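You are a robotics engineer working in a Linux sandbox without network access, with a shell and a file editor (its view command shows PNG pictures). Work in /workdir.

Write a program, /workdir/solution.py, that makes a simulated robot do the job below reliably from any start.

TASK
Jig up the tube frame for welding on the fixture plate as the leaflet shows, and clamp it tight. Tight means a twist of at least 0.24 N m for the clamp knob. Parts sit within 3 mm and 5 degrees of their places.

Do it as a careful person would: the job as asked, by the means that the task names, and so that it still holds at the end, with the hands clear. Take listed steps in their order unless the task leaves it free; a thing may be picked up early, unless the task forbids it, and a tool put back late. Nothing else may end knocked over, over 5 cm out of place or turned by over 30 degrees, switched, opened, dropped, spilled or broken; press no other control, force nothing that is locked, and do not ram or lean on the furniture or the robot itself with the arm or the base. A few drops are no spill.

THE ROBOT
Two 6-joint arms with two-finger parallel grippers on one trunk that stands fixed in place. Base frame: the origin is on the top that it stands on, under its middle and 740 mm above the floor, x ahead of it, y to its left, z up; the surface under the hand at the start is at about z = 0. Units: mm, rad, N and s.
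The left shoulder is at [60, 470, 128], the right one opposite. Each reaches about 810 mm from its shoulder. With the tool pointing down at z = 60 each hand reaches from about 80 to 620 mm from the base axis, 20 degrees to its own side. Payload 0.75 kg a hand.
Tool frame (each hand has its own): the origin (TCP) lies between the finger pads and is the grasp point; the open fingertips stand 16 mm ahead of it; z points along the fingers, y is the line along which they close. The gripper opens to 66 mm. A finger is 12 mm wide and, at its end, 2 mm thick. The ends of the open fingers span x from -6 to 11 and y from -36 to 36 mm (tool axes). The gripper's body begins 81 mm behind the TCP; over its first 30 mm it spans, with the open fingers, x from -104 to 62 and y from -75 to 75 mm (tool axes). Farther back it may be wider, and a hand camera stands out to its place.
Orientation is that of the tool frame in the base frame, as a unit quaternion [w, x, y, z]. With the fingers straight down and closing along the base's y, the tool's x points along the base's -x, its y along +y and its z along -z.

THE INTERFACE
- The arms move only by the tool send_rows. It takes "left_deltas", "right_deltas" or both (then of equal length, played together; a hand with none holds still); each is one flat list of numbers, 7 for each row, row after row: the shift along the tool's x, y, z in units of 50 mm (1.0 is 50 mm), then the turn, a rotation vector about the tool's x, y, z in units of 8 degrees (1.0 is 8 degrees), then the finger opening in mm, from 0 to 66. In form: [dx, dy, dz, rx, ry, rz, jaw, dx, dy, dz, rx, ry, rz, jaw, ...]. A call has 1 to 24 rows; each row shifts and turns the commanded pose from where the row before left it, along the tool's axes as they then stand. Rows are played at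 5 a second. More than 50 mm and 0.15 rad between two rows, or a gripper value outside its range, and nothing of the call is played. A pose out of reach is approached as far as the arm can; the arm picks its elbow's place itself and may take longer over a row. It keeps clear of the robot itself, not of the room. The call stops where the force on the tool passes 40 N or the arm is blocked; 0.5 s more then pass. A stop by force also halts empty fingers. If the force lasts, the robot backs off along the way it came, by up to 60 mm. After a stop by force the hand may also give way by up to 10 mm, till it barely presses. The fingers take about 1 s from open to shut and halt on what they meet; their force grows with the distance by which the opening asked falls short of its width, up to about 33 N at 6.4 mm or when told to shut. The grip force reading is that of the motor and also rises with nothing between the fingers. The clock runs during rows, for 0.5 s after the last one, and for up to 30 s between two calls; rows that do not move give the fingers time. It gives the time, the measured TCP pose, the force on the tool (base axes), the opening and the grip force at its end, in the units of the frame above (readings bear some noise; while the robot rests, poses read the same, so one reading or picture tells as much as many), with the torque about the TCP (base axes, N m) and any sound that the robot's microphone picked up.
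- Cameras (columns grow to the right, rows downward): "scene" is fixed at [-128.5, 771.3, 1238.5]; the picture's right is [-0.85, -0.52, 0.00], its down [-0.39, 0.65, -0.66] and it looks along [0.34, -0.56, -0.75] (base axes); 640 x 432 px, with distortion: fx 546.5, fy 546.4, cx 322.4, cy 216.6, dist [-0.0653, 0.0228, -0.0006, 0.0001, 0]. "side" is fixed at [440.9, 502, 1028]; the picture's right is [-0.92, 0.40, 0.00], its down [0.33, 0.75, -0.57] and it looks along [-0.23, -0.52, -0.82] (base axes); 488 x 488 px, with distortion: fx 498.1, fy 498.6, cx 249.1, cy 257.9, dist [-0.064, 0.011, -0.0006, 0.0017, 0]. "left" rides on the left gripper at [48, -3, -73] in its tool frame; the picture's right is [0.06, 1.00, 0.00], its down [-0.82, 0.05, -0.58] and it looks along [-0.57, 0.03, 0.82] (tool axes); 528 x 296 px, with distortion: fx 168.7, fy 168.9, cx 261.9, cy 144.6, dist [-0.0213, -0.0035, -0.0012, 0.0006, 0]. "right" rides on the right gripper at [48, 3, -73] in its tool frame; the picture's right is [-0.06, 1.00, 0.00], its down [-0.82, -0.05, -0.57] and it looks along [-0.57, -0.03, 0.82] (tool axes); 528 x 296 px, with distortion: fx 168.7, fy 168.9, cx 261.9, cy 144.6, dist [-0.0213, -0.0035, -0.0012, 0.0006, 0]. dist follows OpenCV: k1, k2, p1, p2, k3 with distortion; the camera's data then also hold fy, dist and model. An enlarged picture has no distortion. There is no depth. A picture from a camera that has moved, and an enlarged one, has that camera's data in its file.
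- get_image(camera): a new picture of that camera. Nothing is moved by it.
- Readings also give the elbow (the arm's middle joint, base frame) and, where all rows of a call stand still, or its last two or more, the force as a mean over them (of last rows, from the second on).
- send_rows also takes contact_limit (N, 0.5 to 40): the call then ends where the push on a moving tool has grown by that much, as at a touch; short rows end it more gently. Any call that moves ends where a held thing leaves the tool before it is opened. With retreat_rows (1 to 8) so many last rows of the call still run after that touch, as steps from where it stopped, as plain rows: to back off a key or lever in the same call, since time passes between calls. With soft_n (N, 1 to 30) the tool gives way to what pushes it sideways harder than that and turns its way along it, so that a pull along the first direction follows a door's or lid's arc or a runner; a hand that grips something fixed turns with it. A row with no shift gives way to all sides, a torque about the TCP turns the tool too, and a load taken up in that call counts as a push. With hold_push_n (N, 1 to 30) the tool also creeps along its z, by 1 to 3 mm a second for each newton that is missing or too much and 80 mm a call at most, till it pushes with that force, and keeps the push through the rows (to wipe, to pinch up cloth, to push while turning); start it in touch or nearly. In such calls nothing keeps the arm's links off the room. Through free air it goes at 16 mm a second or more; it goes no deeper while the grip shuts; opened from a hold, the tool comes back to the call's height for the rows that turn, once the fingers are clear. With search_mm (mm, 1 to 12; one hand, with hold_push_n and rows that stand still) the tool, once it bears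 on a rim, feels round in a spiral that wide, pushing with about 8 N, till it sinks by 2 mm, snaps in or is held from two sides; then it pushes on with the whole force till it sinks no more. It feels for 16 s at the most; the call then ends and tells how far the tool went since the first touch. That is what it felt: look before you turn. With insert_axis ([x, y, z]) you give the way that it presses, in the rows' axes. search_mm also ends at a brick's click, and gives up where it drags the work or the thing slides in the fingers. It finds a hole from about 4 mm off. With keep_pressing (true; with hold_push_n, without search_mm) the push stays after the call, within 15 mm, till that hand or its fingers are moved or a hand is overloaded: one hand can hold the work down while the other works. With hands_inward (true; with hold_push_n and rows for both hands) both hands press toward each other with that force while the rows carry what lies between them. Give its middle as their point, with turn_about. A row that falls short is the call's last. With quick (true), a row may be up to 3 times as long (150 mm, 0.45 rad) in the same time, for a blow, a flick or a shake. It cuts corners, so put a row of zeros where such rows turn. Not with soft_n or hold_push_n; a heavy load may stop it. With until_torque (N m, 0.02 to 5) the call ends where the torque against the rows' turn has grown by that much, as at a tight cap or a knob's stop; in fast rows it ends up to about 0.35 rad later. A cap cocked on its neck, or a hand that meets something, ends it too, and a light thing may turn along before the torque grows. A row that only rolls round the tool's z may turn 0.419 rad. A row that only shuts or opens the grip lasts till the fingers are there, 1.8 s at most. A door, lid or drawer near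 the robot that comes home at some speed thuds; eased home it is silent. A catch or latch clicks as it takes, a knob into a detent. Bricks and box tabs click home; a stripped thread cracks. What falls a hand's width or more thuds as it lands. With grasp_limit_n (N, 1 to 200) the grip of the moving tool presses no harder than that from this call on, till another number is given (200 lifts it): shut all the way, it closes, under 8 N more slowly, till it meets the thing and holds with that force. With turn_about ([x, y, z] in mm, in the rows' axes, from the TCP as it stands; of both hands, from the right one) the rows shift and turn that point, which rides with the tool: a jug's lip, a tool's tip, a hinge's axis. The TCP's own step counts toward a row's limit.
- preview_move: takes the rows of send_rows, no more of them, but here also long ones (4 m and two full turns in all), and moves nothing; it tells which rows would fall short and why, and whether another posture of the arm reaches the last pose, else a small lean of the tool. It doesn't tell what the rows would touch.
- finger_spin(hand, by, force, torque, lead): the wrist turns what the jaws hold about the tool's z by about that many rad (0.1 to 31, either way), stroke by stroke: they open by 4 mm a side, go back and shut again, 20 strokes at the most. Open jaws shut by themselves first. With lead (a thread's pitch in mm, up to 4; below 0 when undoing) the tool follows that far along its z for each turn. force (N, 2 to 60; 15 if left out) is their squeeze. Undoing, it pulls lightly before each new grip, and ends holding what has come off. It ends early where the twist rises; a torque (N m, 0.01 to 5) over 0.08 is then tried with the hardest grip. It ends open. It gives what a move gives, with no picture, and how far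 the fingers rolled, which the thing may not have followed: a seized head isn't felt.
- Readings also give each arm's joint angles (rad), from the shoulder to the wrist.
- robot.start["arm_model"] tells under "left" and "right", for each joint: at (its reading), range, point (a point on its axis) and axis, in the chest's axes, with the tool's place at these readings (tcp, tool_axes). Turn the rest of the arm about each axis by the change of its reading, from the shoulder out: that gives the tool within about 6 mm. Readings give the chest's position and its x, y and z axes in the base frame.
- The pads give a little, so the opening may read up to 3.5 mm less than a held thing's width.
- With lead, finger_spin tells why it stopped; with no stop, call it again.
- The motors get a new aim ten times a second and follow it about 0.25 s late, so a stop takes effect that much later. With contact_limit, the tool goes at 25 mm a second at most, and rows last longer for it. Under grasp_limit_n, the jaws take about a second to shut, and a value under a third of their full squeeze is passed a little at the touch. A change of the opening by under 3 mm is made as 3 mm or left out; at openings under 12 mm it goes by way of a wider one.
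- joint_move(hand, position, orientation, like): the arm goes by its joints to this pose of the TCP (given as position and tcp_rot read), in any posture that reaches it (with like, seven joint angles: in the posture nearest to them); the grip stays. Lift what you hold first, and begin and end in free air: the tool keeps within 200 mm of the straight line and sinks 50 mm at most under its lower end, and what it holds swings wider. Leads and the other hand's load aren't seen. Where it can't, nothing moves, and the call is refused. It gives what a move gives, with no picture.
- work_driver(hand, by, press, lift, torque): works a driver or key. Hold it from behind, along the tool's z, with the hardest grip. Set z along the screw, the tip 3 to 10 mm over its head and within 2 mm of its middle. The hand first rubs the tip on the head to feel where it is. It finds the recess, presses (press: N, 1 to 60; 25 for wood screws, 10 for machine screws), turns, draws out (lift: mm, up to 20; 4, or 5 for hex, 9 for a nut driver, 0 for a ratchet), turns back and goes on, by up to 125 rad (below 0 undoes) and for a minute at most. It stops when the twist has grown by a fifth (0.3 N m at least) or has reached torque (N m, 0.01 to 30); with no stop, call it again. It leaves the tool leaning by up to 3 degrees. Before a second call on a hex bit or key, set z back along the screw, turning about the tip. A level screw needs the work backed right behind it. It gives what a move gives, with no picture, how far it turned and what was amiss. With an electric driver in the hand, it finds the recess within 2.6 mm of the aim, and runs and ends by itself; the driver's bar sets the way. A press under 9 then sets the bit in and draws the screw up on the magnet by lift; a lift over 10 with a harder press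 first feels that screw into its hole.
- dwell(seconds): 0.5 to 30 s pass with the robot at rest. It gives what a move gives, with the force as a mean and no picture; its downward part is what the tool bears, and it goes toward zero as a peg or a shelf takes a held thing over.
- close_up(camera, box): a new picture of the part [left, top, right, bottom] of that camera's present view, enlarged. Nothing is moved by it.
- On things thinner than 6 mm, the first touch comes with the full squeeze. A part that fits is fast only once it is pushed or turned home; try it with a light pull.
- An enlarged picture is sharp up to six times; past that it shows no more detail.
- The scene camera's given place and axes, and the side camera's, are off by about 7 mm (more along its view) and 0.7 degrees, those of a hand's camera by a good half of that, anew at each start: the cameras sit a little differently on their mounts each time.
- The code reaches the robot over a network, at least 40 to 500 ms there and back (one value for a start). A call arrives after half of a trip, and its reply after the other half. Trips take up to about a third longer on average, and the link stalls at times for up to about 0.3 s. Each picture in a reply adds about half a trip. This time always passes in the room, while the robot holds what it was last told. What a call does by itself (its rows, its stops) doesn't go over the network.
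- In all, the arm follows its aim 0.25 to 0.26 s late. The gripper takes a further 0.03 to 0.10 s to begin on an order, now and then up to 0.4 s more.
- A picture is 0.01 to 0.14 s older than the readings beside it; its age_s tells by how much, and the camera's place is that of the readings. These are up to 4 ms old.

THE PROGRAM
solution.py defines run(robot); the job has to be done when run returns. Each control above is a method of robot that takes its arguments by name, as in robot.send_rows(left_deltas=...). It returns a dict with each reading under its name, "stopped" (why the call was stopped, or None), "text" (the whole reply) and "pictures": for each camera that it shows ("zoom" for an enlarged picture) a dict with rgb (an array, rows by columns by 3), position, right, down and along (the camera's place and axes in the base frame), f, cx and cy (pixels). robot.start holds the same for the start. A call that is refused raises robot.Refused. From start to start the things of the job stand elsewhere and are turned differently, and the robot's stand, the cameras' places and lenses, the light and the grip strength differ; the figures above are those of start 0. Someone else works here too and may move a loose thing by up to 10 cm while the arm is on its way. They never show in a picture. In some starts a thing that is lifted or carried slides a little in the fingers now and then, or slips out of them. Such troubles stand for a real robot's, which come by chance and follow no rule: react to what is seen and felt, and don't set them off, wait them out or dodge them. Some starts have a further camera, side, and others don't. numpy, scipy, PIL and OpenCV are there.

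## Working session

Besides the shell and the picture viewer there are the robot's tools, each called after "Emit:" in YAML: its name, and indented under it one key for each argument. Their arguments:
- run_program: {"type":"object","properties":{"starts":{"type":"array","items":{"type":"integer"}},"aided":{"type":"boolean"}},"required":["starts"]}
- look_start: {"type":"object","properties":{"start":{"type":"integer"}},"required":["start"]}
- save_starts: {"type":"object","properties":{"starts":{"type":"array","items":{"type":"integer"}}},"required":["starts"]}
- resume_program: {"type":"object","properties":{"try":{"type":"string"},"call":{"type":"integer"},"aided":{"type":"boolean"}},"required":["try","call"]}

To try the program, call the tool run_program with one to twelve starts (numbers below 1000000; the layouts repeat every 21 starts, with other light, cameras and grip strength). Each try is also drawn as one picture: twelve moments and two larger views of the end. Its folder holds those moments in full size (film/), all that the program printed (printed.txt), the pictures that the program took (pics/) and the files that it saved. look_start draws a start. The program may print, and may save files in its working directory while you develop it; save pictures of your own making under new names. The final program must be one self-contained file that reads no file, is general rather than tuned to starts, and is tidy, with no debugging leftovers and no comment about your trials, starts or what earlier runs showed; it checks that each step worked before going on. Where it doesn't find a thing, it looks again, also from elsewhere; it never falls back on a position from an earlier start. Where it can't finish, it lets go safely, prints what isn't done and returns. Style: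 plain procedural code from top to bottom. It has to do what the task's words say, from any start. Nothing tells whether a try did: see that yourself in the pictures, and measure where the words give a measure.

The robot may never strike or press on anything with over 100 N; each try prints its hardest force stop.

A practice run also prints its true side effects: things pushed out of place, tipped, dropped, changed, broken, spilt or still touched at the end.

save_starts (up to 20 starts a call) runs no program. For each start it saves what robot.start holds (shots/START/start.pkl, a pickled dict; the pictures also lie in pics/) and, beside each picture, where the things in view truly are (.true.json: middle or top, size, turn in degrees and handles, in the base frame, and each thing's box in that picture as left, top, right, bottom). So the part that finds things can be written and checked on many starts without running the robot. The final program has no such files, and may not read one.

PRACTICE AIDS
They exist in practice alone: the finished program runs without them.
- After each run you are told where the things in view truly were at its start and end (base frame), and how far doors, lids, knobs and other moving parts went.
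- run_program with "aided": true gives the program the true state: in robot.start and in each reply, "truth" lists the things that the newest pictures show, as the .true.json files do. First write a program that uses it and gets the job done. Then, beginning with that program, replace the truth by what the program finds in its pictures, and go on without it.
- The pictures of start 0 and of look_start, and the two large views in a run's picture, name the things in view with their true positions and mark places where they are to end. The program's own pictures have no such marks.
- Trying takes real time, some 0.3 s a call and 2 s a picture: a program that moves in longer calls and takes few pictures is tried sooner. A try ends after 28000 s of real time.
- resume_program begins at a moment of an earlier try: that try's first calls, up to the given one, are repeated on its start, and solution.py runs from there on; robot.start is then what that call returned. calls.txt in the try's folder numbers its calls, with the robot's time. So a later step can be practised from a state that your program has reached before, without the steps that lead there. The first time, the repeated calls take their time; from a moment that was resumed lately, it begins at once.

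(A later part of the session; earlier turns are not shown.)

```bash
cd /workdir && cat head.txt && cat src/a_base.py && cat dev_common.py exp6.py build.sh rep.sh final.py
```

```text
"""Jig up the tube frame on the fixture plate as the leaflet shows, and clamp it.

Both arms first calibrate themselves and their cameras on the plate's grid of holes. Each part is then found by its
colour, measured by its edges, gripped, measured again in the fingers, led into its seat and checked there: stops,
fences, long tubes, short tubes, straps, knobs. The right arm does the seating; the left passes it what lies too far
off. A part that slips or is moved is sought anew, and a bar that has toppled is righted from hand to hand.
Lengths are in mm, and poses are 4 x 4 matrices in the base frame.
"""
import itertools
from types import SimpleNamespace

import cv2
import numpy as np
from scipy import ndimage
from scipy.optimize import least_squares
from scipy.spatial import ConvexHull
from scipy.spatial.transform import Rotation


# ---------------------------------------------------------------- poses

DOWN = np.diag([-1.0, 1.0, -1.0, 1.0])


def pose(rotation, position):
    matrix = np.eye(4)
    matrix[:3, :3], matrix[:3, 3] = rotation, position
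    return matrix


def shift(x=0.0, y=0.0, z=0.0):
    return pose(np.eye(3), (x, y, z))


def rotation_of(vector):
    return cv2.Rodrigues(np.asarray(vector, float))[0]


def vector_of(rotation):
    """The rotation vector of a rotation of less than half a turn."""
    skew = np.array([rotation[2, 1] - rotation[1, 2], rotation[0, 2] - rotation[2, 0],
                     rotation[1, 0] - rotation[0, 1]]) / 2
    sine = np.linalg.norm(skew)
    angle = np.arctan2(sine, (np.trace(rotation[:3, :3]) - 1) / 2)
    return skew if sine < 1e-9 else skew * angle / sine


def turn(x=0.0, y=0.0, z=0.0):
    """A pose that only turns, by a rotation vector in degrees."""
    return pose(rotation_of(np.radians([x, y, z])), 0)


def nudge(six):
    return pose(rotation_of(six[3:]), six[:3])


def six_of(matrix):
    return np.r_[matrix[:3, 3], vector_of(matrix)]


def inverse(matrix):
    return pose(matrix[:3, :3].T, -matrix[:3, :3].T @ matrix[:3, 3])


def carry(matrix, points):
    return np.asarray(points, float) @ matrix[:3, :3].T + matrix[:3, 3]


def heading(matrix):
    return np.degrees(np.arctan2(matrix[1, 0], matrix[0, 0]))


def facing(tool):
    return heading(tool @ DOWN)


def upright(matrix):
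    return matrix[2, 2] > np.cos(np.radians(4))


def wrap(degrees, period=360):
    return (degrees + period / 2) % period - period / 2


def squared_up(rotation):
    left, _, right = np.linalg.svd(rotation)
    return left @ right


def hand_pose(position, yaw=0.0, pitch=0.0, roll=0.0):
    """The tool pointing down; a positive pitch leans its top away from the camera's side."""
    return shift(*position) @ turn(z=yaw) @ turn(y=pitch) @ turn(x=roll) @ DOWN


# ---------------------------------------------------------------- the arms

JOINTS = [0, 1, 3, 4, 5, 6]
LOWEST, HIGHEST = np.array([-1.5, -1.78, 0.3, -3, 0.3, -2.95]), np.array([1.315, 1.18, 3, 3, 2.15, 2.95])
# What a plan leaves unused of each joint's range (rad), and of the room between the arm and the wall (mm).
SPARE = np.array([0.01, 0.05, 0.3, 0.05, 0.05, 0.1, 8])
OPEN = 66.0
# How far each joint stays off its command (rad): by friction after it has turned down (first row) and up (second row),
# and by the arm's weight.
LAG = np.outer([1, -1], [2.4, 15.0, 7.7, 1.5, 3.0, 2.1]) / 1000
DROOP = np.array([0.0, 12.6, 8.3, 10.0, 0.0, 0.0]) / 1000
HOME = {"left": hand_pose((300, 440, 240)), "right": hand_pose((300, -400, 240))}

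# What is calibrated for each arm, with the spread expected of it.
OFFSETS, SAG, MOUNT, STAND = slice(0, 6), slice(6, 12), slice(12, 18), slice(18, 22)
CALIBRATION_SPREAD = np.r_[np.radians([0.001, 1, 1, 3, 3, 3]), np.radians([0.001, 0.5, 0.5, 0.5, 0.5, 0.001]),
                           3, 3, 5, np.radians([0.3, 0.3, 0.3]), 40, 40, 4, 0.1]


class Trouble(Exception):
    """A step that could not be done."""


def make_arm(robot, name):
    model = robot.start["arm_model"][name]
    chest = np.array(robot.start["chest position"]) * [0, 0, 1]
    axes = np.array(model["axis"])[JOINTS]
    arm = SimpleNamespace(
        robot=robot, name=name, rest=np.array(model["at"])[JOINTS],
        points=np.array(model["point"])[JOINTS] + chest,
        axes=axes / np.linalg.norm(axes, axis=1)[:, None],
        tool=pose(squared_up(np.array(model["tool_axes"]).T), np.array(model["tcp"]) + chest),
        calibration=np.zeros(22), sightings=[], greys=np.zeros((0, 3)),
        jaw=OPEN, held=None, trim=np.eye(4), lag=LAG.copy(), wall=shift(y=-700))
    take_reading(arm, robot.start)
    arm.aim = arm.read
    arm.lens = view_of(robot.start["pictures"][name])
    arm.mount = inverse(arm.read) @ arm.lens.pose
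    return arm


def chain(arm, angles):
    """The tool's pose at these joint angles, and how each joint moves it."""
    matrix, points, axes = np.eye(4), [], []
    for point, axis, angle in zip(arm.points, arm.axes, angles - arm.rest):
        points.append(carry(matrix, point))
        axes.append(matrix[:3, :3] @ axis)
        rotation = rotation_of(axis * angle)
        matrix = matrix @ pose(rotation, point - rotation @ point)
    matrix = matrix @ arm.tool
    return matrix, np.r_[np.cross(axes, matrix[:3, 3] - np.array(points)).T, np.array(axes).T]


def levers(arm, angles):
    return -chain(arm, angles)[1][2] / 300


def true_tool(arm, angles, calibration=None):
    """Where the tool truly is when the motors read these angles."""
    known = arm.calibration if calibration is None else calibration
    x, y, z, yaw = known[STAND]
    return nudge([x, y, z, 0, 0, yaw]) @ chain(arm, angles + known[OFFSETS] + known[SAG] * levers(arm, angles))[0]


def miss(goal, actual):
    return np.r_[goal[:3, 3] - actual[:3, 3], vector_of(goal[:3, :3] @ actual[:3, :3].T)]


def from_wall(arm, points):
    return carry(inverse(arm.wall), points)[..., 1]


def angles_for(arm, goal, spare=SPARE):
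    """Joint angles that bring the tool to a pose with so much to spare of each joint's range,
    or None where it is out of reach or the arm meets the wall."""
    side = 1 if arm.name == "right" else -1
    wrist = carry(goal, [0, 0, -200])
    bearing = np.arctan2(*(wrist - arm.points[1])[1::-1])
    angles = np.array([side * bearing, 0, 1.7, 0, 1.4, side * (bearing - np.radians(facing(goal)))])
    for _ in range(40):
        error = miss(goal, arm.trim @ true_tool(arm, angles))
        if np.abs(error * [1, 1, 1, 200, 200, 200]).max() < 0.01:
            knee = arm.points[1] + carry(turn(z=side * np.degrees(angles[0])), [300 * np.sin(angles[1]) - 15, -58, 0])
            left_over = np.r_[np.minimum(angles - LOWEST, HIGHEST - angles), min(from_wall(arm, [knee, wrist]) - [3, 50])]
            return angles if (left_over > spare).all() else None
        step = np.linalg.lstsq(chain(arm, angles)[1], error, rcond=None)[0]
        angles = angles + step / max(1, np.abs(step).max() / 0.3)
    return None


def within_reach(arm, goal):
    """The pose, drawn away from the shoulder or toward the arm's home as far as it takes to be reached."""
    ways = [goal[:2, 3] - arm.points[1][:2], miss(HOME[arm.name], goal)[:2]]
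    for distance, way in itertools.product(range(0, 200, 10), ways):
        drawn = shift(*way * distance / (np.linalg.norm(way) + 1e-6)) @ goal
        if angles_for(arm, drawn) is not None:
            return drawn
    raise Trouble("a pose is out of the %s arm's reach" % arm.name)


def take_reading(arm, reply):
    """Keep a reply's readings; the joint angles are sharpened with the finer reading of the tool."""
    arm.read = pose(Rotation.from_quat(np.roll(reply[arm.name + "_tcp_rot"], -1)).as_matrix(), reply[arm.name + "_position"])
    angles = np.array(reply[arm.name + "_joint angles"])[JOINTS]
    matrix, jacobian = chain(arm, angles)
    weight = np.array([10, 10, 10, 1200, 1200, 1200])
    arm.angles = angles + np.linalg.lstsq(np.r_[jacobian * weight[:, None], np.eye(6) * 2000],
                                          np.r_[miss(arm.read, matrix) * weight, np.zeros(6)], rcond=None)[0]
    arm.gap = reply[arm.name + "_finger_gap"]
    arm.push, arm.twist = reply[arm.name + "_force"][2], reply[arm.name + "_moment"][2]


def anchor(arm):
    """Give the arm its commanded pose outright, since rows only say how it changes."""
    quaternion = np.roll(Rotation.from_matrix(arm.aim[:3, :3]).as_quat(), 1)
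    DEBUG("anchor", "from", miss(arm.read, arm.aim) * [1, 1, 1, 1000, 1000, 1000])
    try:
        take_reading(arm, arm.robot.joint_move(hand=arm.name, position=arm.aim[:3, 3].tolist(), orientation=quaternion.tolist(),
                                               like=np.insert(arm.angles, 2, 0).tolist()))
    except arm.robot.Refused:
        print("The %s arm goes on from its measured pose." % arm.name)
    DEBUG("anchor", "to", miss(arm.read, arm.aim) * [1, 1, 1, 1000, 1000, 1000])


def where(arm):
    return arm.trim @ true_tool(arm, arm.angles)


def between(first, second, share):
    """A pose on the straight way between two; the wrist never turns through its stop."""
    turned = (1 - share) * vector_of(first @ DOWN) + share * vector_of(second @ DOWN)
    return pose(rotation_of(turned), (1 - share) * first[:3, 3] + share * second[:3, 3]) @ DOWN


def rows_for(arm, aims):
    """The rows that lead from the present command through these commanded poses, as an argument of a call."""
    steps = [six_of(inverse(before) @ aim) for before, aim in zip([arm.aim] + aims, aims)]
    rows = [(*step[:3] / 50, *np.degrees(step[3:]) / 8, arm.jaw) for step in steps]
    return {arm.name + "_deltas": np.ravel(rows).tolist()}


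def play(arm, aims, jaw=None, **options):
    """Send commanded poses, one to a row. Gives the last reply."""
    arm.jaw = arm.jaw if jaw is None else float(jaw)
    for first in range(0, len(aims), 24):
        batch = aims[first:first + 24]
        reply = arm.robot.send_rows(**rows_for(arm, batch), **options)
        arm.aim = batch[-1]
        take_reading(arm, reply)
        if reply["stopped"]:
            arm.aim = arm.read
        elif "out of reach" in reply["text"]:
            arm.aim = arm.read
            anchor(arm)
            raise Trouble("the %s arm fell short of a pose" % arm.name)
        if arm.held and arm.gap < 0.65 * span(arm.held.kind, inverse(arm.grip)) - 1.5:
            part, arm.held = arm.held, None
            part.pose = held_pose(arm)
            raise Trouble("the %s slipped out of the fingers" % part.kind)
        if reply["stopped"]:
            if "the torque grew" in reply["stopped"]:
                break
            raise Trouble(reply["stopped"])
    return reply


def steps_to(first, second, pace):
    distance = np.linalg.norm(second[:3, 3] - first[:3, 3])
    angle = np.linalg.norm(vector_of(second @ DOWN) - vector_of(first @ DOWN))
    count = int(max(1, np.ceil(distance / pace), np.ceil(angle / min(0.14, pace / 160))))
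    return [between(first, second, (k + 1) / count) for k in range(count)]


def command_for(arm, angles, way):
    """The command that brings each joint to its angle against its friction, coming the given way (-1 to 1)."""
    lag = (arm.lag[0] * (1 - way) + arm.lag[1] * (1 + way)) / 2 + DROOP * levers(arm, angles)
    return chain(arm, angles - lag)[0]


def way_of(start, angles):
    return np.clip((angles - start) / 0.0007, -1, 1)


def clear_of_body(arm, goal, margin):
    """Whether the robot finds that the hand keeps off its own trunk and shoulder as it comes down to this pose."""
    inward = min((post - carry(goal, [0, 0, -100])[:2] for post in (arm.points[0][:2], np.zeros(2))), key=np.linalg.norm)
    if np.linalg.norm(inward) > 230:
        return True
    above, angles = [angles_for(arm, shift(z=z) @ goal, -np.inf) for z in (15, 0)]
    aim = shift(*inward * margin / np.linalg.norm(inward)) @ command_for(arm, angles, way_of(above, angles))
    aims = [hand_pose(HOME[arm.name][:3, 3], yaw) for yaw in (facing(arm.aim) / 2, facing(aim) / 2)] + [shift(z=60) @ aim, aim]
    text = arm.robot.preview_move(**rows_for(arm, aims))["text"]
    DEBUG("preview", arm.name, goal[:3, 3], "%.0f" % facing(goal), "%.1f" % margin, text[:300].replace("\n", " "))
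    return "no clear posture" not in text and "row 4: the arm would meet" not in text


def move(arm, *goals, pace=40, jaw=None, rest=1, learn=True):
    """Go through true poses along straight lines, leading each joint by what its friction holds back.
    A stretched arm goes slowly, since its own friction then reads as a large force."""
    aims, angles = [arm.aim], arm.angles
    for goal in goals:
        start, angles = angles, angles_for(arm, goal, 0)
        if angles is None:
            raise Trouble("a pose is out of the %s arm's reach" % arm.name)
        way = way_of(start, angles)
        if pace < 20:
            aims += steps_to(aims[-1], command_for(arm, start, way), 40)
        stretched = min(start[2], angles[2]) < 0.8
        aims += steps_to(aims[-1], command_for(arm, angles, way), min(pace, 15) if stretched else pace)
        aims += aims[-1:] * (rest if goal is goals[-1] else 1)
    reply = play(arm, aims[1:], jaw)
    if learn and rest:
        for row, sign in enumerate((-1, 1)):
            arm.lag[row] += (way == sign) * 0.4 * (arm.angles - angles)
        arm.lag = np.clip(arm.lag, LAG - 0.018, LAG + 0.018)
    return reply


import pickle, time
np.set_printoptions(suppress=True, linewidth=200, precision=2)
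LOG = []; CALLS = []; TAG = ['']
def d6(T): return six_of(T)*[1,1,1,57.3,57.3,57.3]
KIND={'round stop':'stop','fence bar':'fence','clamp strap':'strap','clamp knob':'knob','long tube':'long tube','short tube':'short tube'}
def truth_things(T):
    T=T['things'] if isinstance(T,dict) else T
    return [thing(KIND[t['name']],shift(*t['centre'][:2],t['foot_top_z'][1])@turn(z=t['yaw']+(90 if t['name']=='fence bar' else 0))) for t in T if t['name'] in KIND]
def keep(name, view, **k):
    d = dict(vars(view)); d['image'] = np.round(view.image**(1/2.2)*255).astype(np.uint8); d.update(k); d['name'] = name; d['call']=len(CALLS)
    LOG.append(d)
_play, _look = play, look
def play(arm, aims, jaw=None, **o):
    try: r = _play(arm, aims, jaw, **o)
    except Trouble as t:
        DEBUG('TROUBLE', arm.name, str(t)[:90], where(arm)[:3, 3], arm.gap, 'rows %d' % len(aims), np.array(arm.robot.last.get(arm.name+'_force',[0])), np.array(arm.robot.last.get(arm.name+'_moment',[0]))*10, arm.robot.said[arm.robot.said.find("out of reach")-60:][:330] if "out of reach" in arm.robot.said else "".replace('\n',' ')); raise
    CALLS.append(dict(tag=TAG[0], arm=arm.name, aim=aims[-1], n=len(aims), angles=arm.angles, true=where(arm), o=o, lag=arm.lag.copy(), r={k: v for k, v in r.items() if k not in ('pictures', 'truth')}))
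    return r
def look(arm, box=None):
    v = _look(arm, box); keep(TAG[0], v, arm=arm.name, tool=where(arm), truth=arm.robot.last.get('truth'), n=arm.robot.n); return v
EXTRA = {}
class Counting:
    def __init__(s, robot): s.r = robot; s.n = 0; s.start = robot.start; s.Refused = robot.Refused
    def __getattr__(s, name):
        def call(**k):
            s.n += 1
            s.last = getattr(s.r, name)(**k)
            if name=='send_rows': s.said = s.last['text']
            return s.last
        return call
def save_state(job, step):
    robot = job.right.robot
    for a in (job.left, job.right): a.robot = None
    for p in job.placed: p.number=[s is p.step for s in STEPS].index(True)
    pickle.dump((job, robot.n), open('state_%02d.pkl' % step, 'wb'))
    for a in (job.left, job.right): a.robot = robot
    EXTRA.update(plate=job.plate.pose, right=job.right.calibration, left=job.left.calibration)
    DEBUG('STATE', str(step), 'call %d' % robot.n)
def upgrade(job):
    for t in job.loose+job.placed+[job.plate]: t.solids=SHAPES[t.kind].solids
    if not hasattr(job,'fixed'):
        job.fixed=[job.plate]+rack_under(job.loose);job.astray=None;job.shaken=False;job.ready=True
        for k,p in enumerate(job.placed): p.number=k;p.tight=True
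    for p in job.placed: p.step=STEPS[p.number]
    if len(job.fixed)==2: job.fixed+=[thing('sleeve',p.pose) for p in job.loose if p.kind=='knob' and upright(p.pose)]
    if not hasattr(job,'failed'):
        job.failed=[];job.trying=None;job.left.wall=shift(y=-700);job.right.wall=shift(400,job.right.wall)@turn(z=heading(job.plate.pose))
def load_state(robot, run, step):
    job, robot.n = pickle.load(open('/workdir/runs/%s/state_%02d.pkl' % (run, step), 'rb'))
    for a in (job.left, job.right): a.robot = robot
    upgrade(job)
    EXTRA.update(plate=job.plate.pose, right=job.right.calibration, left=job.left.calibration)
    return job
_put=put_in_place;SAVED=set();UNTIL=[99]
def put_in_place(job,step):
    k=[s is step for s in STEPS].index(True);TAG[0]=step.kind
    if k>=UNTIL[0]: print('until');raise Halt
    if k not in SAVED:
        SAVED.add(k);save_state(job,k)
        if k==0 and len(job.loose)!=17: print(len(job.loose),'found')
    _put(job,step)
def run(robot):
    try:
        experiment(Counting(robot))
    except Halt: pass
    except Exception as e:
        import traceback; print('CRASH', traceback.format_exc()[-120:] if isinstance(e, Trouble) else traceback.format_exc()[-400:])
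    finally:
        pickle.dump({'log': LOG, 'extra': robot.start, 'calls': CALLS, 'more': EXTRA}, open('log.pkl', 'wb'))
VERB = {'examine','grasp','grip','trim','lower','wiggle','seated','sits'}
NOTES = []
def DEBUG(tag, kind, *a):
    s = ''
    for x in a:
        if isinstance(x, SimpleNamespace): s += ' sh%.2f n%d' % (x.share, x.count); LOG[-1].setdefault('fits', []).append((kind, x.pose))
        elif isinstance(x, list): s += ' #%d' % (len(LOG) - 1)
        elif isinstance(x, np.ndarray): s += ' [' + ' '.join('%.1f' % e for e in x) + ']'
        else: s += ' %.1f' % x if isinstance(x, float) else ' %s' % x
    NOTES.append('%d %s %s%s' % (len(CALLS), tag, kind, s))
    open('notes.txt', 'a').write(NOTES[-1] + '\n')

class Halt(BaseException): pass
TR=[50]
def ON_TROUBLE(job, trouble):
    if not isinstance(trouble,Trouble):
        import traceback; print('CRASH', traceback.format_exc()[-600:])
    DEBUG('FAIL', TAG[0], str(trouble)[:80], 'call %d' % job.right.robot.n)
    if job.ready: save_state(job, TR[0]);TR[0]+=1
    r = job.right.robot.close_up(camera='scene', box=[200, 70, 540, 300]); v = view_of(r['pictures']['zoom']); keep('scene', v, truth=r.get('truth'))

DROP={'on':None,'rng':np.random.default_rng(1)}
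_play2=play
def play(arm, aims, jaw=None, **o):
    if DROP['on'] and arm.held and len(aims)>=7 and np.linalg.norm(aims[-1][:2,3]-aims[0][:2,3])>70 and DROP['on'](arm):
        i=int(DROP['rng'].integers(2,min(8,len(aims)-3)));rows=[]
        for k,aim in enumerate(aims[:i+2][:24]):
            step=six_of(inverse(arm.aim)@aim);arm.aim=aim
            rows+=[*(step[:3]/50),*(np.degrees(step[3:])/8),0 if k<min(i,22) else arm.gap+12]
        take_reading(arm,arm.robot.send_rows(**{arm.name+'_deltas':[float(v) for v in rows]}))
        DEBUG('DROPPED',arm.held.kind,held_pose(arm)[:3,3])
        return _play2(arm,[arm.aim]*2,0)
    return _play2(arm,aims,jaw,**o)
_on=ON_TROUBLE;SAME={}
def ON_TROUBLE(job, trouble):
    _on(job,trouble);k=len(job.placed);SAME[k]=SAME.get(k,0)+1
    if SAME[k]>=6: print('stuck');raise Halt
def experiment(robot):
    sc=view_of(robot.start['pictures']['scene']);u=project(sc,[(640,-170,0)])[0]
    keep('leaflet',view_of(robot.close_up(camera='scene',box=[int(u[0]-60),int(u[1]-30),int(u[0]+60),int(u[1]+51)])['pictures']['zoom']))
    finish(new_job(robot))
#!/bin/bash
cat src/*.py dev_common.py $1 > solution.py
cat src/*.py > core.py
python3 -c "import ast;ast.parse(open('solution.py').read())"
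grep -E "DROPPED|FAIL|pin |STATE [0-9] |STATE 1|TROUBLE" runs/$1/notes.txt | grep -v "slipped out" | cut -c1-${2:-130} | head -${3:-70}
import glob,re,ast
text=''.join(open(f).read() for f in sorted(glob.glob('src/*.py')))
text=''.join(l for l in text.splitlines(True) if not re.match(r'\s*(DEBUG|ON_TROUBLE)\(',l))
text=open('head.txt').read()+text+'''

def run(robot):
    finish(new_job(robot))
'''
tree=ast.parse(text)
open('solution.py','w').write(text)
names=[n.name for n in tree.body if isinstance(n,ast.FunctionDef)]+[t.id for n in tree.body if isinstance(n,ast.Assign) for t in ast.walk(n.targets[0]) if isinstance(t,ast.Name)]
print('unused',[n for n in names if len(re.findall(r'\b%s\b'%n,text))<2],'twice',{n for n in names if names.count(n)>1})
print(len(text.splitlines()),'lines; longer than 130:',[i+1 for i,l in enumerate(text.splitlines()) if len(l)>130])
```

```bash
cd /workdir && sed -n 1,330p src/f_hand.py
```

```text
# ---------------------------------------------------------------- keeping clear

PAD = np.array([3.5, 0.0, 8.0])


def hand_points(gap):
    """Points on the outside of the gripper, in the tool's frame."""
    levels = [(-2 - 20 * share, 11 + 14 * share, 2 + 22 * share, 16 - 61 * share) for share in np.linspace(0, 1, 9)]
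    finger = np.array([(x, gap / 2 + y, z) for back, front, thick, z in levels + [(-25, 29, 26, -62)]
                       for x in np.linspace(back, front, 4) for y in (0, thick)])
    body = np.array([(37, 30, -81), (-37, 30, -81), (20, 75, -81), (-20, 75, -81), (28, 52, -81), (-28, 52, -81),
                     (62, 12, -81), (55, 12, -62), (-70, 22, -95), (-104, 22, -95), (-104, 22, -150)])
    half = np.r_[finger, body]
    return np.r_[half, half * [1, -1, 1]]


def part_points(kind):
    """Points on the outside of a part, in its own frame."""
    length, width, _ = SIZES[kind]
    return np.array(list(itertools.product(np.linspace(-length, length, int(length / 6) + 1), (-width, 0, width),
                                           (0, -HEIGHTS[kind]))))


def room_among(things, points):
    """How far these points of the base frame stay from some things."""
    least = np.inf
    for other in things:
        local = carry(inverse(other.pose), points)
        least = min(least, *[(solid[:, :3] @ local.T + solid[:, 3:]).max(0).min() for solid in other.solids])
    return least


def clearance(job, points, skip=None):
    """How far these points stay from the bench, the wall and all known things."""
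    return min(points[:, 2].min() + 5, from_wall(job.right, points).min() - 6,
               room_among(without(job.loose + job.placed + job.fixed, skip), points))


def span(kind, grasp):
    """How wide a part is between the fingers."""
    if kind == "knob" and carry(grasp, PAD)[2] < -SHOULDERS[kind]:
        return SHAFT
    if abs(grasp[2, 1]) > 0.7:
        return (HEIGHTS if kind == "stop" else SHOULDERS)[kind]
    return 2 * SIZES[kind][1]


def room_for_fingers(job, width, tool, skip=None):
    """The room that the hand has round a part of this width, and the opening that gives it."""
    return max((min(clearance(job, np.concatenate([carry(shift(z=lift) @ tool, hand_points(width + spare))
                                                   for lift in (0, 8)]), skip), spare / 2 - 1.5, 4), width + spare)
               for spare in (20, 14, 10, 7))


def held_pose(arm):
    return where(arm) @ arm.grip


def travel(job, arm, goal, jaw=None):
    """Go to a pose by a way that is high enough for the hand and what it holds."""
    start = where(arm)
    points = hand_points(max(arm.gap, jaw or 0))
    if arm.held:
        points = np.r_[points, carry(arm.grip, part_points(arm.held.kind))]
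    for height in np.arange(min(start[2, 3], goal[2, 3]), max(200, start[2, 3] + 1), 10):
        first, last = [shift(z=max(0, height - end[2, 3])) @ end for end in (start, goal)]
        swept = np.concatenate([carry(step, points) for step in steps_to(first, last, 15)])
        if clearance(job, swept[from_wall(job.right, swept) > 50]) > 32:
            break
    corners = [first] * int(first[2, 3] > start[2, 3] + 3)
    corners += [step for step in steps_to(first, last, 25)[:-1] if angles_for(arm, step) is None]
    corners += [last] * int(last[2, 3] > goal[2, 3] + 3)
    move(arm, *[within_reach(arm, corner) for corner in corners], goal, jaw=jaw, rest=2)


def go_home(job, *arms):
    for arm in arms or (job.right, job.left):
        if np.linalg.norm(miss(HOME[arm.name], where(arm))[:3]) > 30:
            travel(job, arm, HOME[arm.name])


def take_turn(job, arm):
    """Send the other arm home, so that this one has the bench to itself."""
    go_home(job, job.left if arm is job.right else job.right)


# ---------------------------------------------------------------- looking for parts

def survey(job, arm, point, yaw):
    """A view of the strip of the bench through a point, or None where the arm cannot take it."""
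    for pitch, height in itertools.product((10, 0, -10, -20), (270, 210)):
        goal = vantage(arm, (*point, 0), yaw, pitch, height)
        if goal is not None:
            take_turn(job, arm)
            travel(job, arm, goal, OPEN)
            return look(arm)
    return None


def find_wall(arm):
    for x in (430, 370, 490):
        move(arm, hand_pose((x, -450, 210), 0, 10), rest=2)
        wall = spot_wall(look(arm))
        if wall is not None:
            return wall
    raise Trouble("the wall on the right was not found")


def strips_from(point):
    return sorted(STRIPS, key=lambda strip: np.hypot(*(strip[1] - point[:2])))


def find(job, kind, near):
    """The laid out part of this kind that is nearest to a point, or None. Where some are missing, the bench is searched."""
    wanted = sum(step.kind == kind for step in STEPS) - sum(part.kind == kind for part in job.placed)
    for name, point, yaw in [(None, None, None)] + strips_from(near):
        view = name and survey(job, getattr(job, name), point, yaw)
        if view:
            note(job, view, np.array(point), 330)
        parts = [part for part in job.loose if part.kind == kind]
        if len(parts) >= wanted:
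            break
    return min(parts, key=lambda part: np.linalg.norm(part.pose[:2, 3] - near[:2]) - 1000 * min(part.score, 0.8), default=None)


def outline(kind, place):
    return carry(place, part_points(kind))


def level_moves(along, across, yaws):
    return [shift(x, y) @ turn(z=yaw) for x in range(-along, along + 1) for y in range(-across, across + 1) for yaw in yaws]


def socket(kind, place):
    """What hides the pin or the shaft of a part that stands in a hole."""
    return thing("socket", place @ shift(z=-SHOULDERS[kind] - 1.5))


def close_views(arm, kind, place, wide):
    points = outline(kind, place)
    distances = np.linalg.norm(points - wide.pose[:3, 3], axis=1)
    if kind in ROUND:
        return [look_at(arm, points, 12)]
    return [look_at(arm, points[distances < distances.min() + 45], 12), wide]


def examine(job, arm, part):
    """Look at a part from where the hand is and measure its pose. Gives whether it was there; one whose edges do not
    fit lies otherwise than thought, and counts as gone astray."""
    kind, start, wide = part.kind, part.pose, look(arm)
    if part is job.astray:
        others = standing_over(job, part)
        moves = [inverse(start) @ shift(x, y) @ start for x in range(-4, 5) for y in range(-4, 5)]
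        spread = np.array([2, 2, 2, 0.5, 0.5, 0.5])
    else:
        found = spot(wide, kind, start[:3, 3], 25, job.placed + [job.plate], start[2, 3])
        if not found:
            job.loose = without(job.loose, part)
            note(job, wide, start[:3, 3], 160)
            return False
        others, start = without(job.loose, part) + job.placed + [job.plate, socket(kind, start)], found[0].pose
        moves = level_moves(*{"stop": (6, 6, [0]), "knob": (11, 11, range(0, 60, 6))}.get(kind, (24, 6, range(-2, 3))))
        spread = np.array([3, 3, 0.3, 0.01, 0.01, 0.01 if kind == "stop" else 3])
    views = close_views(arm, kind, start, wide)
    fit = fit_pose(views, kind, search_shift(views, kind, start, moves, others), spread, others)
    DEBUG("examine", kind, fit, views)
    if fit.share < (0.2 if kind == "knob" else 0.35 if part is job.astray else 0.53):
        job.astray = part
        return False
    part.pose, part.score = fit.pose, 1.0
    return True


def standing_over(job, part):
    """The things that may hide some of a part, whatever it lies on."""
    top = (part.pose @ middle_of(part.kind))[2, 3] + SHOULDERS[part.kind] / 2
    return [other for other in without(job.loose + job.placed, part) if other.pose[2, 3] > top + 5]


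# ---------------------------------------------------------------- picking up

SHOULDERS = {"stop": 20, "fence": 13, "long tube": 25, "short tube": 25, "strap": 10, "knob": 27}
HEIGHTS = {"stop": 34, "fence": 27, "long tube": 25, "short tube": 25, "strap": 10, "knob": 68}

# How far under a part's top the middle of the pads goes, and the grips to try: place along the part and pitch.
DEPTHS = {"stop": 9.5, "fence": 3, "long tube": 7, "short tube": 7.5, "strap": 0.5, "knob": 7}
GRIPS = {"stop": [(0, 0), (0, 12), (0, 20)], "knob": [(0, pitch) for pitch in (-35, -42, -48, -25, -15, -7, 18, 26, 35, 44)],
         "fence": [(10, 0), (0, 0), (16, 0), (-10, 0), (-16, 0), (10, 20), (0, -20)],
         "long tube": [(0, 0), (10, 0), (-10, 0), (0, 20), (0, -20), (22, 0), (-22, 0), (22, 15), (-22, -15),
                       (34, 0), (-34, 0), (34, 20), (-34, -20), (46, 20), (-46, -20)],
         "short tube": [(18, 0), (8, 10), (0, 0), (-15, 0), (0, -20), (28, 0), (18, 20), (-28, 0), (-18, -20)],
         "strap": [(0, 0), (15, 0), (-15, 0), (0, 20), (0, -20), (35, 0), (-35, 0), (30, 20), (-30, -20)]}
# Further grips for a part that has gone astray, and how much higher a tube may be taken where there is little room.
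LEANS = [(0, pitch) for pitch in (-30, 30, -48, 42, 90, -90, 135, -135, 65, -65, 112, -112)]
SHALLOW = 6
# A bar swings down in the fingers when its half length times the grip's distance from its middle is more than this.
SWINGS = 5500
# How thick a knob's shaft is, how far under the head it is taken, and with which pitches.
SHAFT, DOWN_THE_SHAFT, ON_THE_SHAFT = 9.7, 40, (90, -90, 110, -110, 75, -75, 130, -130, 148, -148, 163, -163)


def grasp_of(kind, offset, pitch, yaw=0, rise=0):
    """The tool's pose in the part's frame."""
    cos, sin = np.cos(np.radians(pitch)), np.sin(np.radians(pitch))
    lower = np.sign(cos) * (PAD[2] * (abs(cos) - 1) + 7 * abs(sin))
    return turn(z=yaw) @ hand_pose((-offset, 0, lower + rise - DEPTHS[kind]), 0, pitch) @ shift(*-PAD)


def toppled(part):
    """The quarter turns about its length, in degrees, by which a bar has rolled off its foot."""
    return 0 if part.kind in ROUND else round(np.arctan2(-part.pose[2, 1], part.pose[2, 2]) / (np.pi / 2)) % 4 * 90


def face_of(kind, rolled):
    """The frame that takes the place of a bar's top when it has rolled by so many degrees."""
    if not rolled:
        return np.eye(4)
    return middle_of(kind) @ turn(x=rolled) @ shift(z=SIZES[kind][1] - 3 if rolled % 180 else SHOULDERS[kind] / 2)


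def comfortable(arm, goal, spare=SPARE, headroom=40):
    return -goal[2, 2] > 0.5 and abs(facing(goal)) < 150 and all(
        angles_for(arm, shift(z=lift) @ goal, spare) is not None for lift in (0, headroom))


def grasps_for(job, part):
    """The ways to take a part, the best first, each with the tool's turn about the part's z."""
    kind, grips = part.kind, GRIPS[part.kind]
    if kind not in ROUND:
        turns = sorted((0, 180), key=lambda yaw: abs(wrap(heading(part.pose) + yaw - 30)))
    elif abs(part.pose[2, 2]) > 0.98:
        turns = [yaw - heading(part.pose) for yaw in (90, 120, 60, -90, -60, -120, -105, -135, 30, 45, 0, -30, 145, -145, 21, 14)]
    else:
        turns = np.degrees(np.arctan2(part.pose[2, 1], part.pose[2, 0])) + np.array([0, 180])
    if toppled(part):
        grips = [(-20, 0), (20, 0), (-20, 20), (20, -20), (-26, 0), (26, 0), (-26, 20), (26, -20), (-26, -18), (26, 18)]
    elif part is job.astray or not upright(part.pose):
        grips = grips + LEANS + [(share * SIZES[kind][0], 0) for share in (0.65, -0.65, 0.85, -0.85) if kind not in ROUND]
    grips = [(*grip, rise) for rise in ((0, SHALLOW) if kind in TUBES else (0,)) for grip in grips]
    if kind == "knob" and not upright(part.pose):
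        grips += [(0, pitch, -DOWN_THE_SHAFT) for pitch in ON_THE_SHAFT]
    asides = (0, 18, -18, 36, -36, 54, -54, 72, -72, 90) if kind in ROUND and abs(part.pose[2, 2]) <= 0.98 else (0,)
    for aside, (offset, pitch, rise), yaw in itertools.product(asides, grips, turns):
        yield face_of(kind, toppled(part)) @ grasp_of(kind, offset, pitch, yaw + aside, rise), yaw + aside
    if kind == "stop" and abs(part.pose[2, 2]) < 0.5:
        for rise, aside, yaw, side in itertools.product((2, 7), asides, turns, (90, -90)):
            by_its_ends = shift(z=-HEIGHTS[kind] / 2) @ turn(z=yaw + aside) @ turn(y=90) @ hand_pose((0, 0, rise), side)
            yield by_its_ends @ shift(*-PAD), yaw + aside


def plan_grasp(job, arm, part, goal, like=None):
    """Choose how to hold a part so that it can be both taken and set down at the goal; where a pose of the tool is
    given, with the tool turned much like that. Gives the grasp, the opening and the goal, turned to suit; or None.
    To get a part that has gone astray back onto the bench, the fingers may wedge it a little off its neighbours."""
    spare, headroom = SPARE if like is None else SPARE / 3, 68 if part.kind == "knob" else 40
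    margin = 0.5 if like is not None else 2 if part is job.astray else 5
    best, best_room = None, -3 if part is job.astray and (goal[2, 3] < PLATE_TOP + 5 or not upright(goal)) else 0.2
    for grasp, yaw in grasps_for(job, part):
        tool = part.pose @ grasp
        if like is not None and np.trace((inverse(like) @ tool)[:3, :3]) < 1 + 2 * np.cos(np.radians(25)):
            continue
        tried = any(np.abs((tool - failed)[:3] * [60, 60, 60, 1]).max() < 9 for failed in job.failed)
        if tried or not comfortable(arm, tool, spare):
            continue
        width = span(part.kind, grasp)
        room, opening = room_for_fingers(job, width, tool, part)
        if abs(carry(grasp, PAD)[0]) * SIZES[part.kind][0] > SWINGS:
            room = min(room, -2)
        ends = [goal @ turn(z=end - yaw) for end in range(0, 360, 30 if part.kind in ROUND and upright(goal) else 180)]
        for end in sorted(ends, key=lambda end: abs(facing(end @ grasp) - 0.9 * facing(tool))):
            if room > best_room + 0.3:
                least = min(room, 3 + room_for_fingers(job, width, end @ grasp, part)[0])
                if least > max(best_room + 0.3, min(room, 3) - 0.01) and comfortable(arm, end @ grasp, spare, headroom):
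                    if not (clear_of_body(arm, tool, margin) and clear_of_body(arm, end @ grasp, margin)):
                        break
                    best, best_room = (grasp, opening, end), least
        if best_room >= 4:
            break
    return best


def viewpoint(arm, kind, place, grasp):
    """A pose above a grasp from which the camera sees the whole part."""
    tool = place @ grasp
    level = shift(*place[:3, 3]) @ turn(z=facing(tool))
    goal = shift(z=50 + 0.25 * SIZES[kind][0]) @ tool
    camera = carry(inverse(level) @ goal, arm.mount[:3, 3])
    first_seen = camera[0] + camera[2] * np.tan(np.radians(3) - np.arcsin(-level[:3, 0] @ goal[:3, 2]))
    for share in (1, 0.5, 0):
        back = shift(*level[:3, 0] * share * min(0, -SIZES[kind][0] - 5 - first_seen)) @ goal
        if angles_for(arm, back) is not None:
            return back
    return within_reach(arm, goal)


def reach_down(arm, tool, height):
    """Come down on a grasp from a height above it, and make up what friction holds back."""
    move(arm, shift(z=height) @ tool, pace=12, rest=2)
    if np.linalg.norm(miss(tool, where(arm))[:2]) > 1.3:
        move(arm, shift(z=height - 4) @ tool, pace=12, rest=2)
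    move(arm, tool, pace=8, rest=2, learn=False)
    for _ in range(3):
        short = miss(where(arm), tool)[2]
        if short < 1.2 or arm.push > 12:
            break
        play(arm, [shift(z=-min(short, 4)) @ arm.aim] * 3)
    if miss(where(arm), tool)[2] > 3.5:
        raise Trouble("something is in the way of the fingers")


def has_moved(view, kind, place, others):
    """Whether the colour of a bar shows it shifted along its length from a pose."""
    length = SIZES[kind][0]
    points = carry(place, np.outer(np.arange(-length - 100, length + 100), [1, 0, 0]))
    like = likeness(sample(view.image, project(view, points)[None])[0], view.white, kind) - 0.5
    covered = np.convolve(like * visible(view, points, others, 5), np.ones(2 * length), "valid")
    return covered.max() > covered[94:107].max() + 2


def shut_on(arm, part, grasp):
    """Shut the fingers on a part and reckon how it lies in them. Gives a view of it."""
    play(arm, [arm.aim], jaw=0)
    if abs(arm.gap - span(part.kind, grasp) + 1) > 3:
        raise Trouble("the fingers missed the " + part.kind)
    off = six_of(inverse(where(arm)) @ part.pose @ grasp)
    DEBUG("grasp", part.kind, off * [1, 1, 1, 57, 57, 57], arm.gap, "pitch %.0f yaw %.0f" % (np.degrees(np.arccos(-grasp[2, 2])), facing(where(arm))))
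    arm.grip = nudge(off * [1, 0, 1, 0, 1, 0]) @ inverse(grasp)
    return look_at(arm, outline(part.kind, held_pose(arm)), 10)
```

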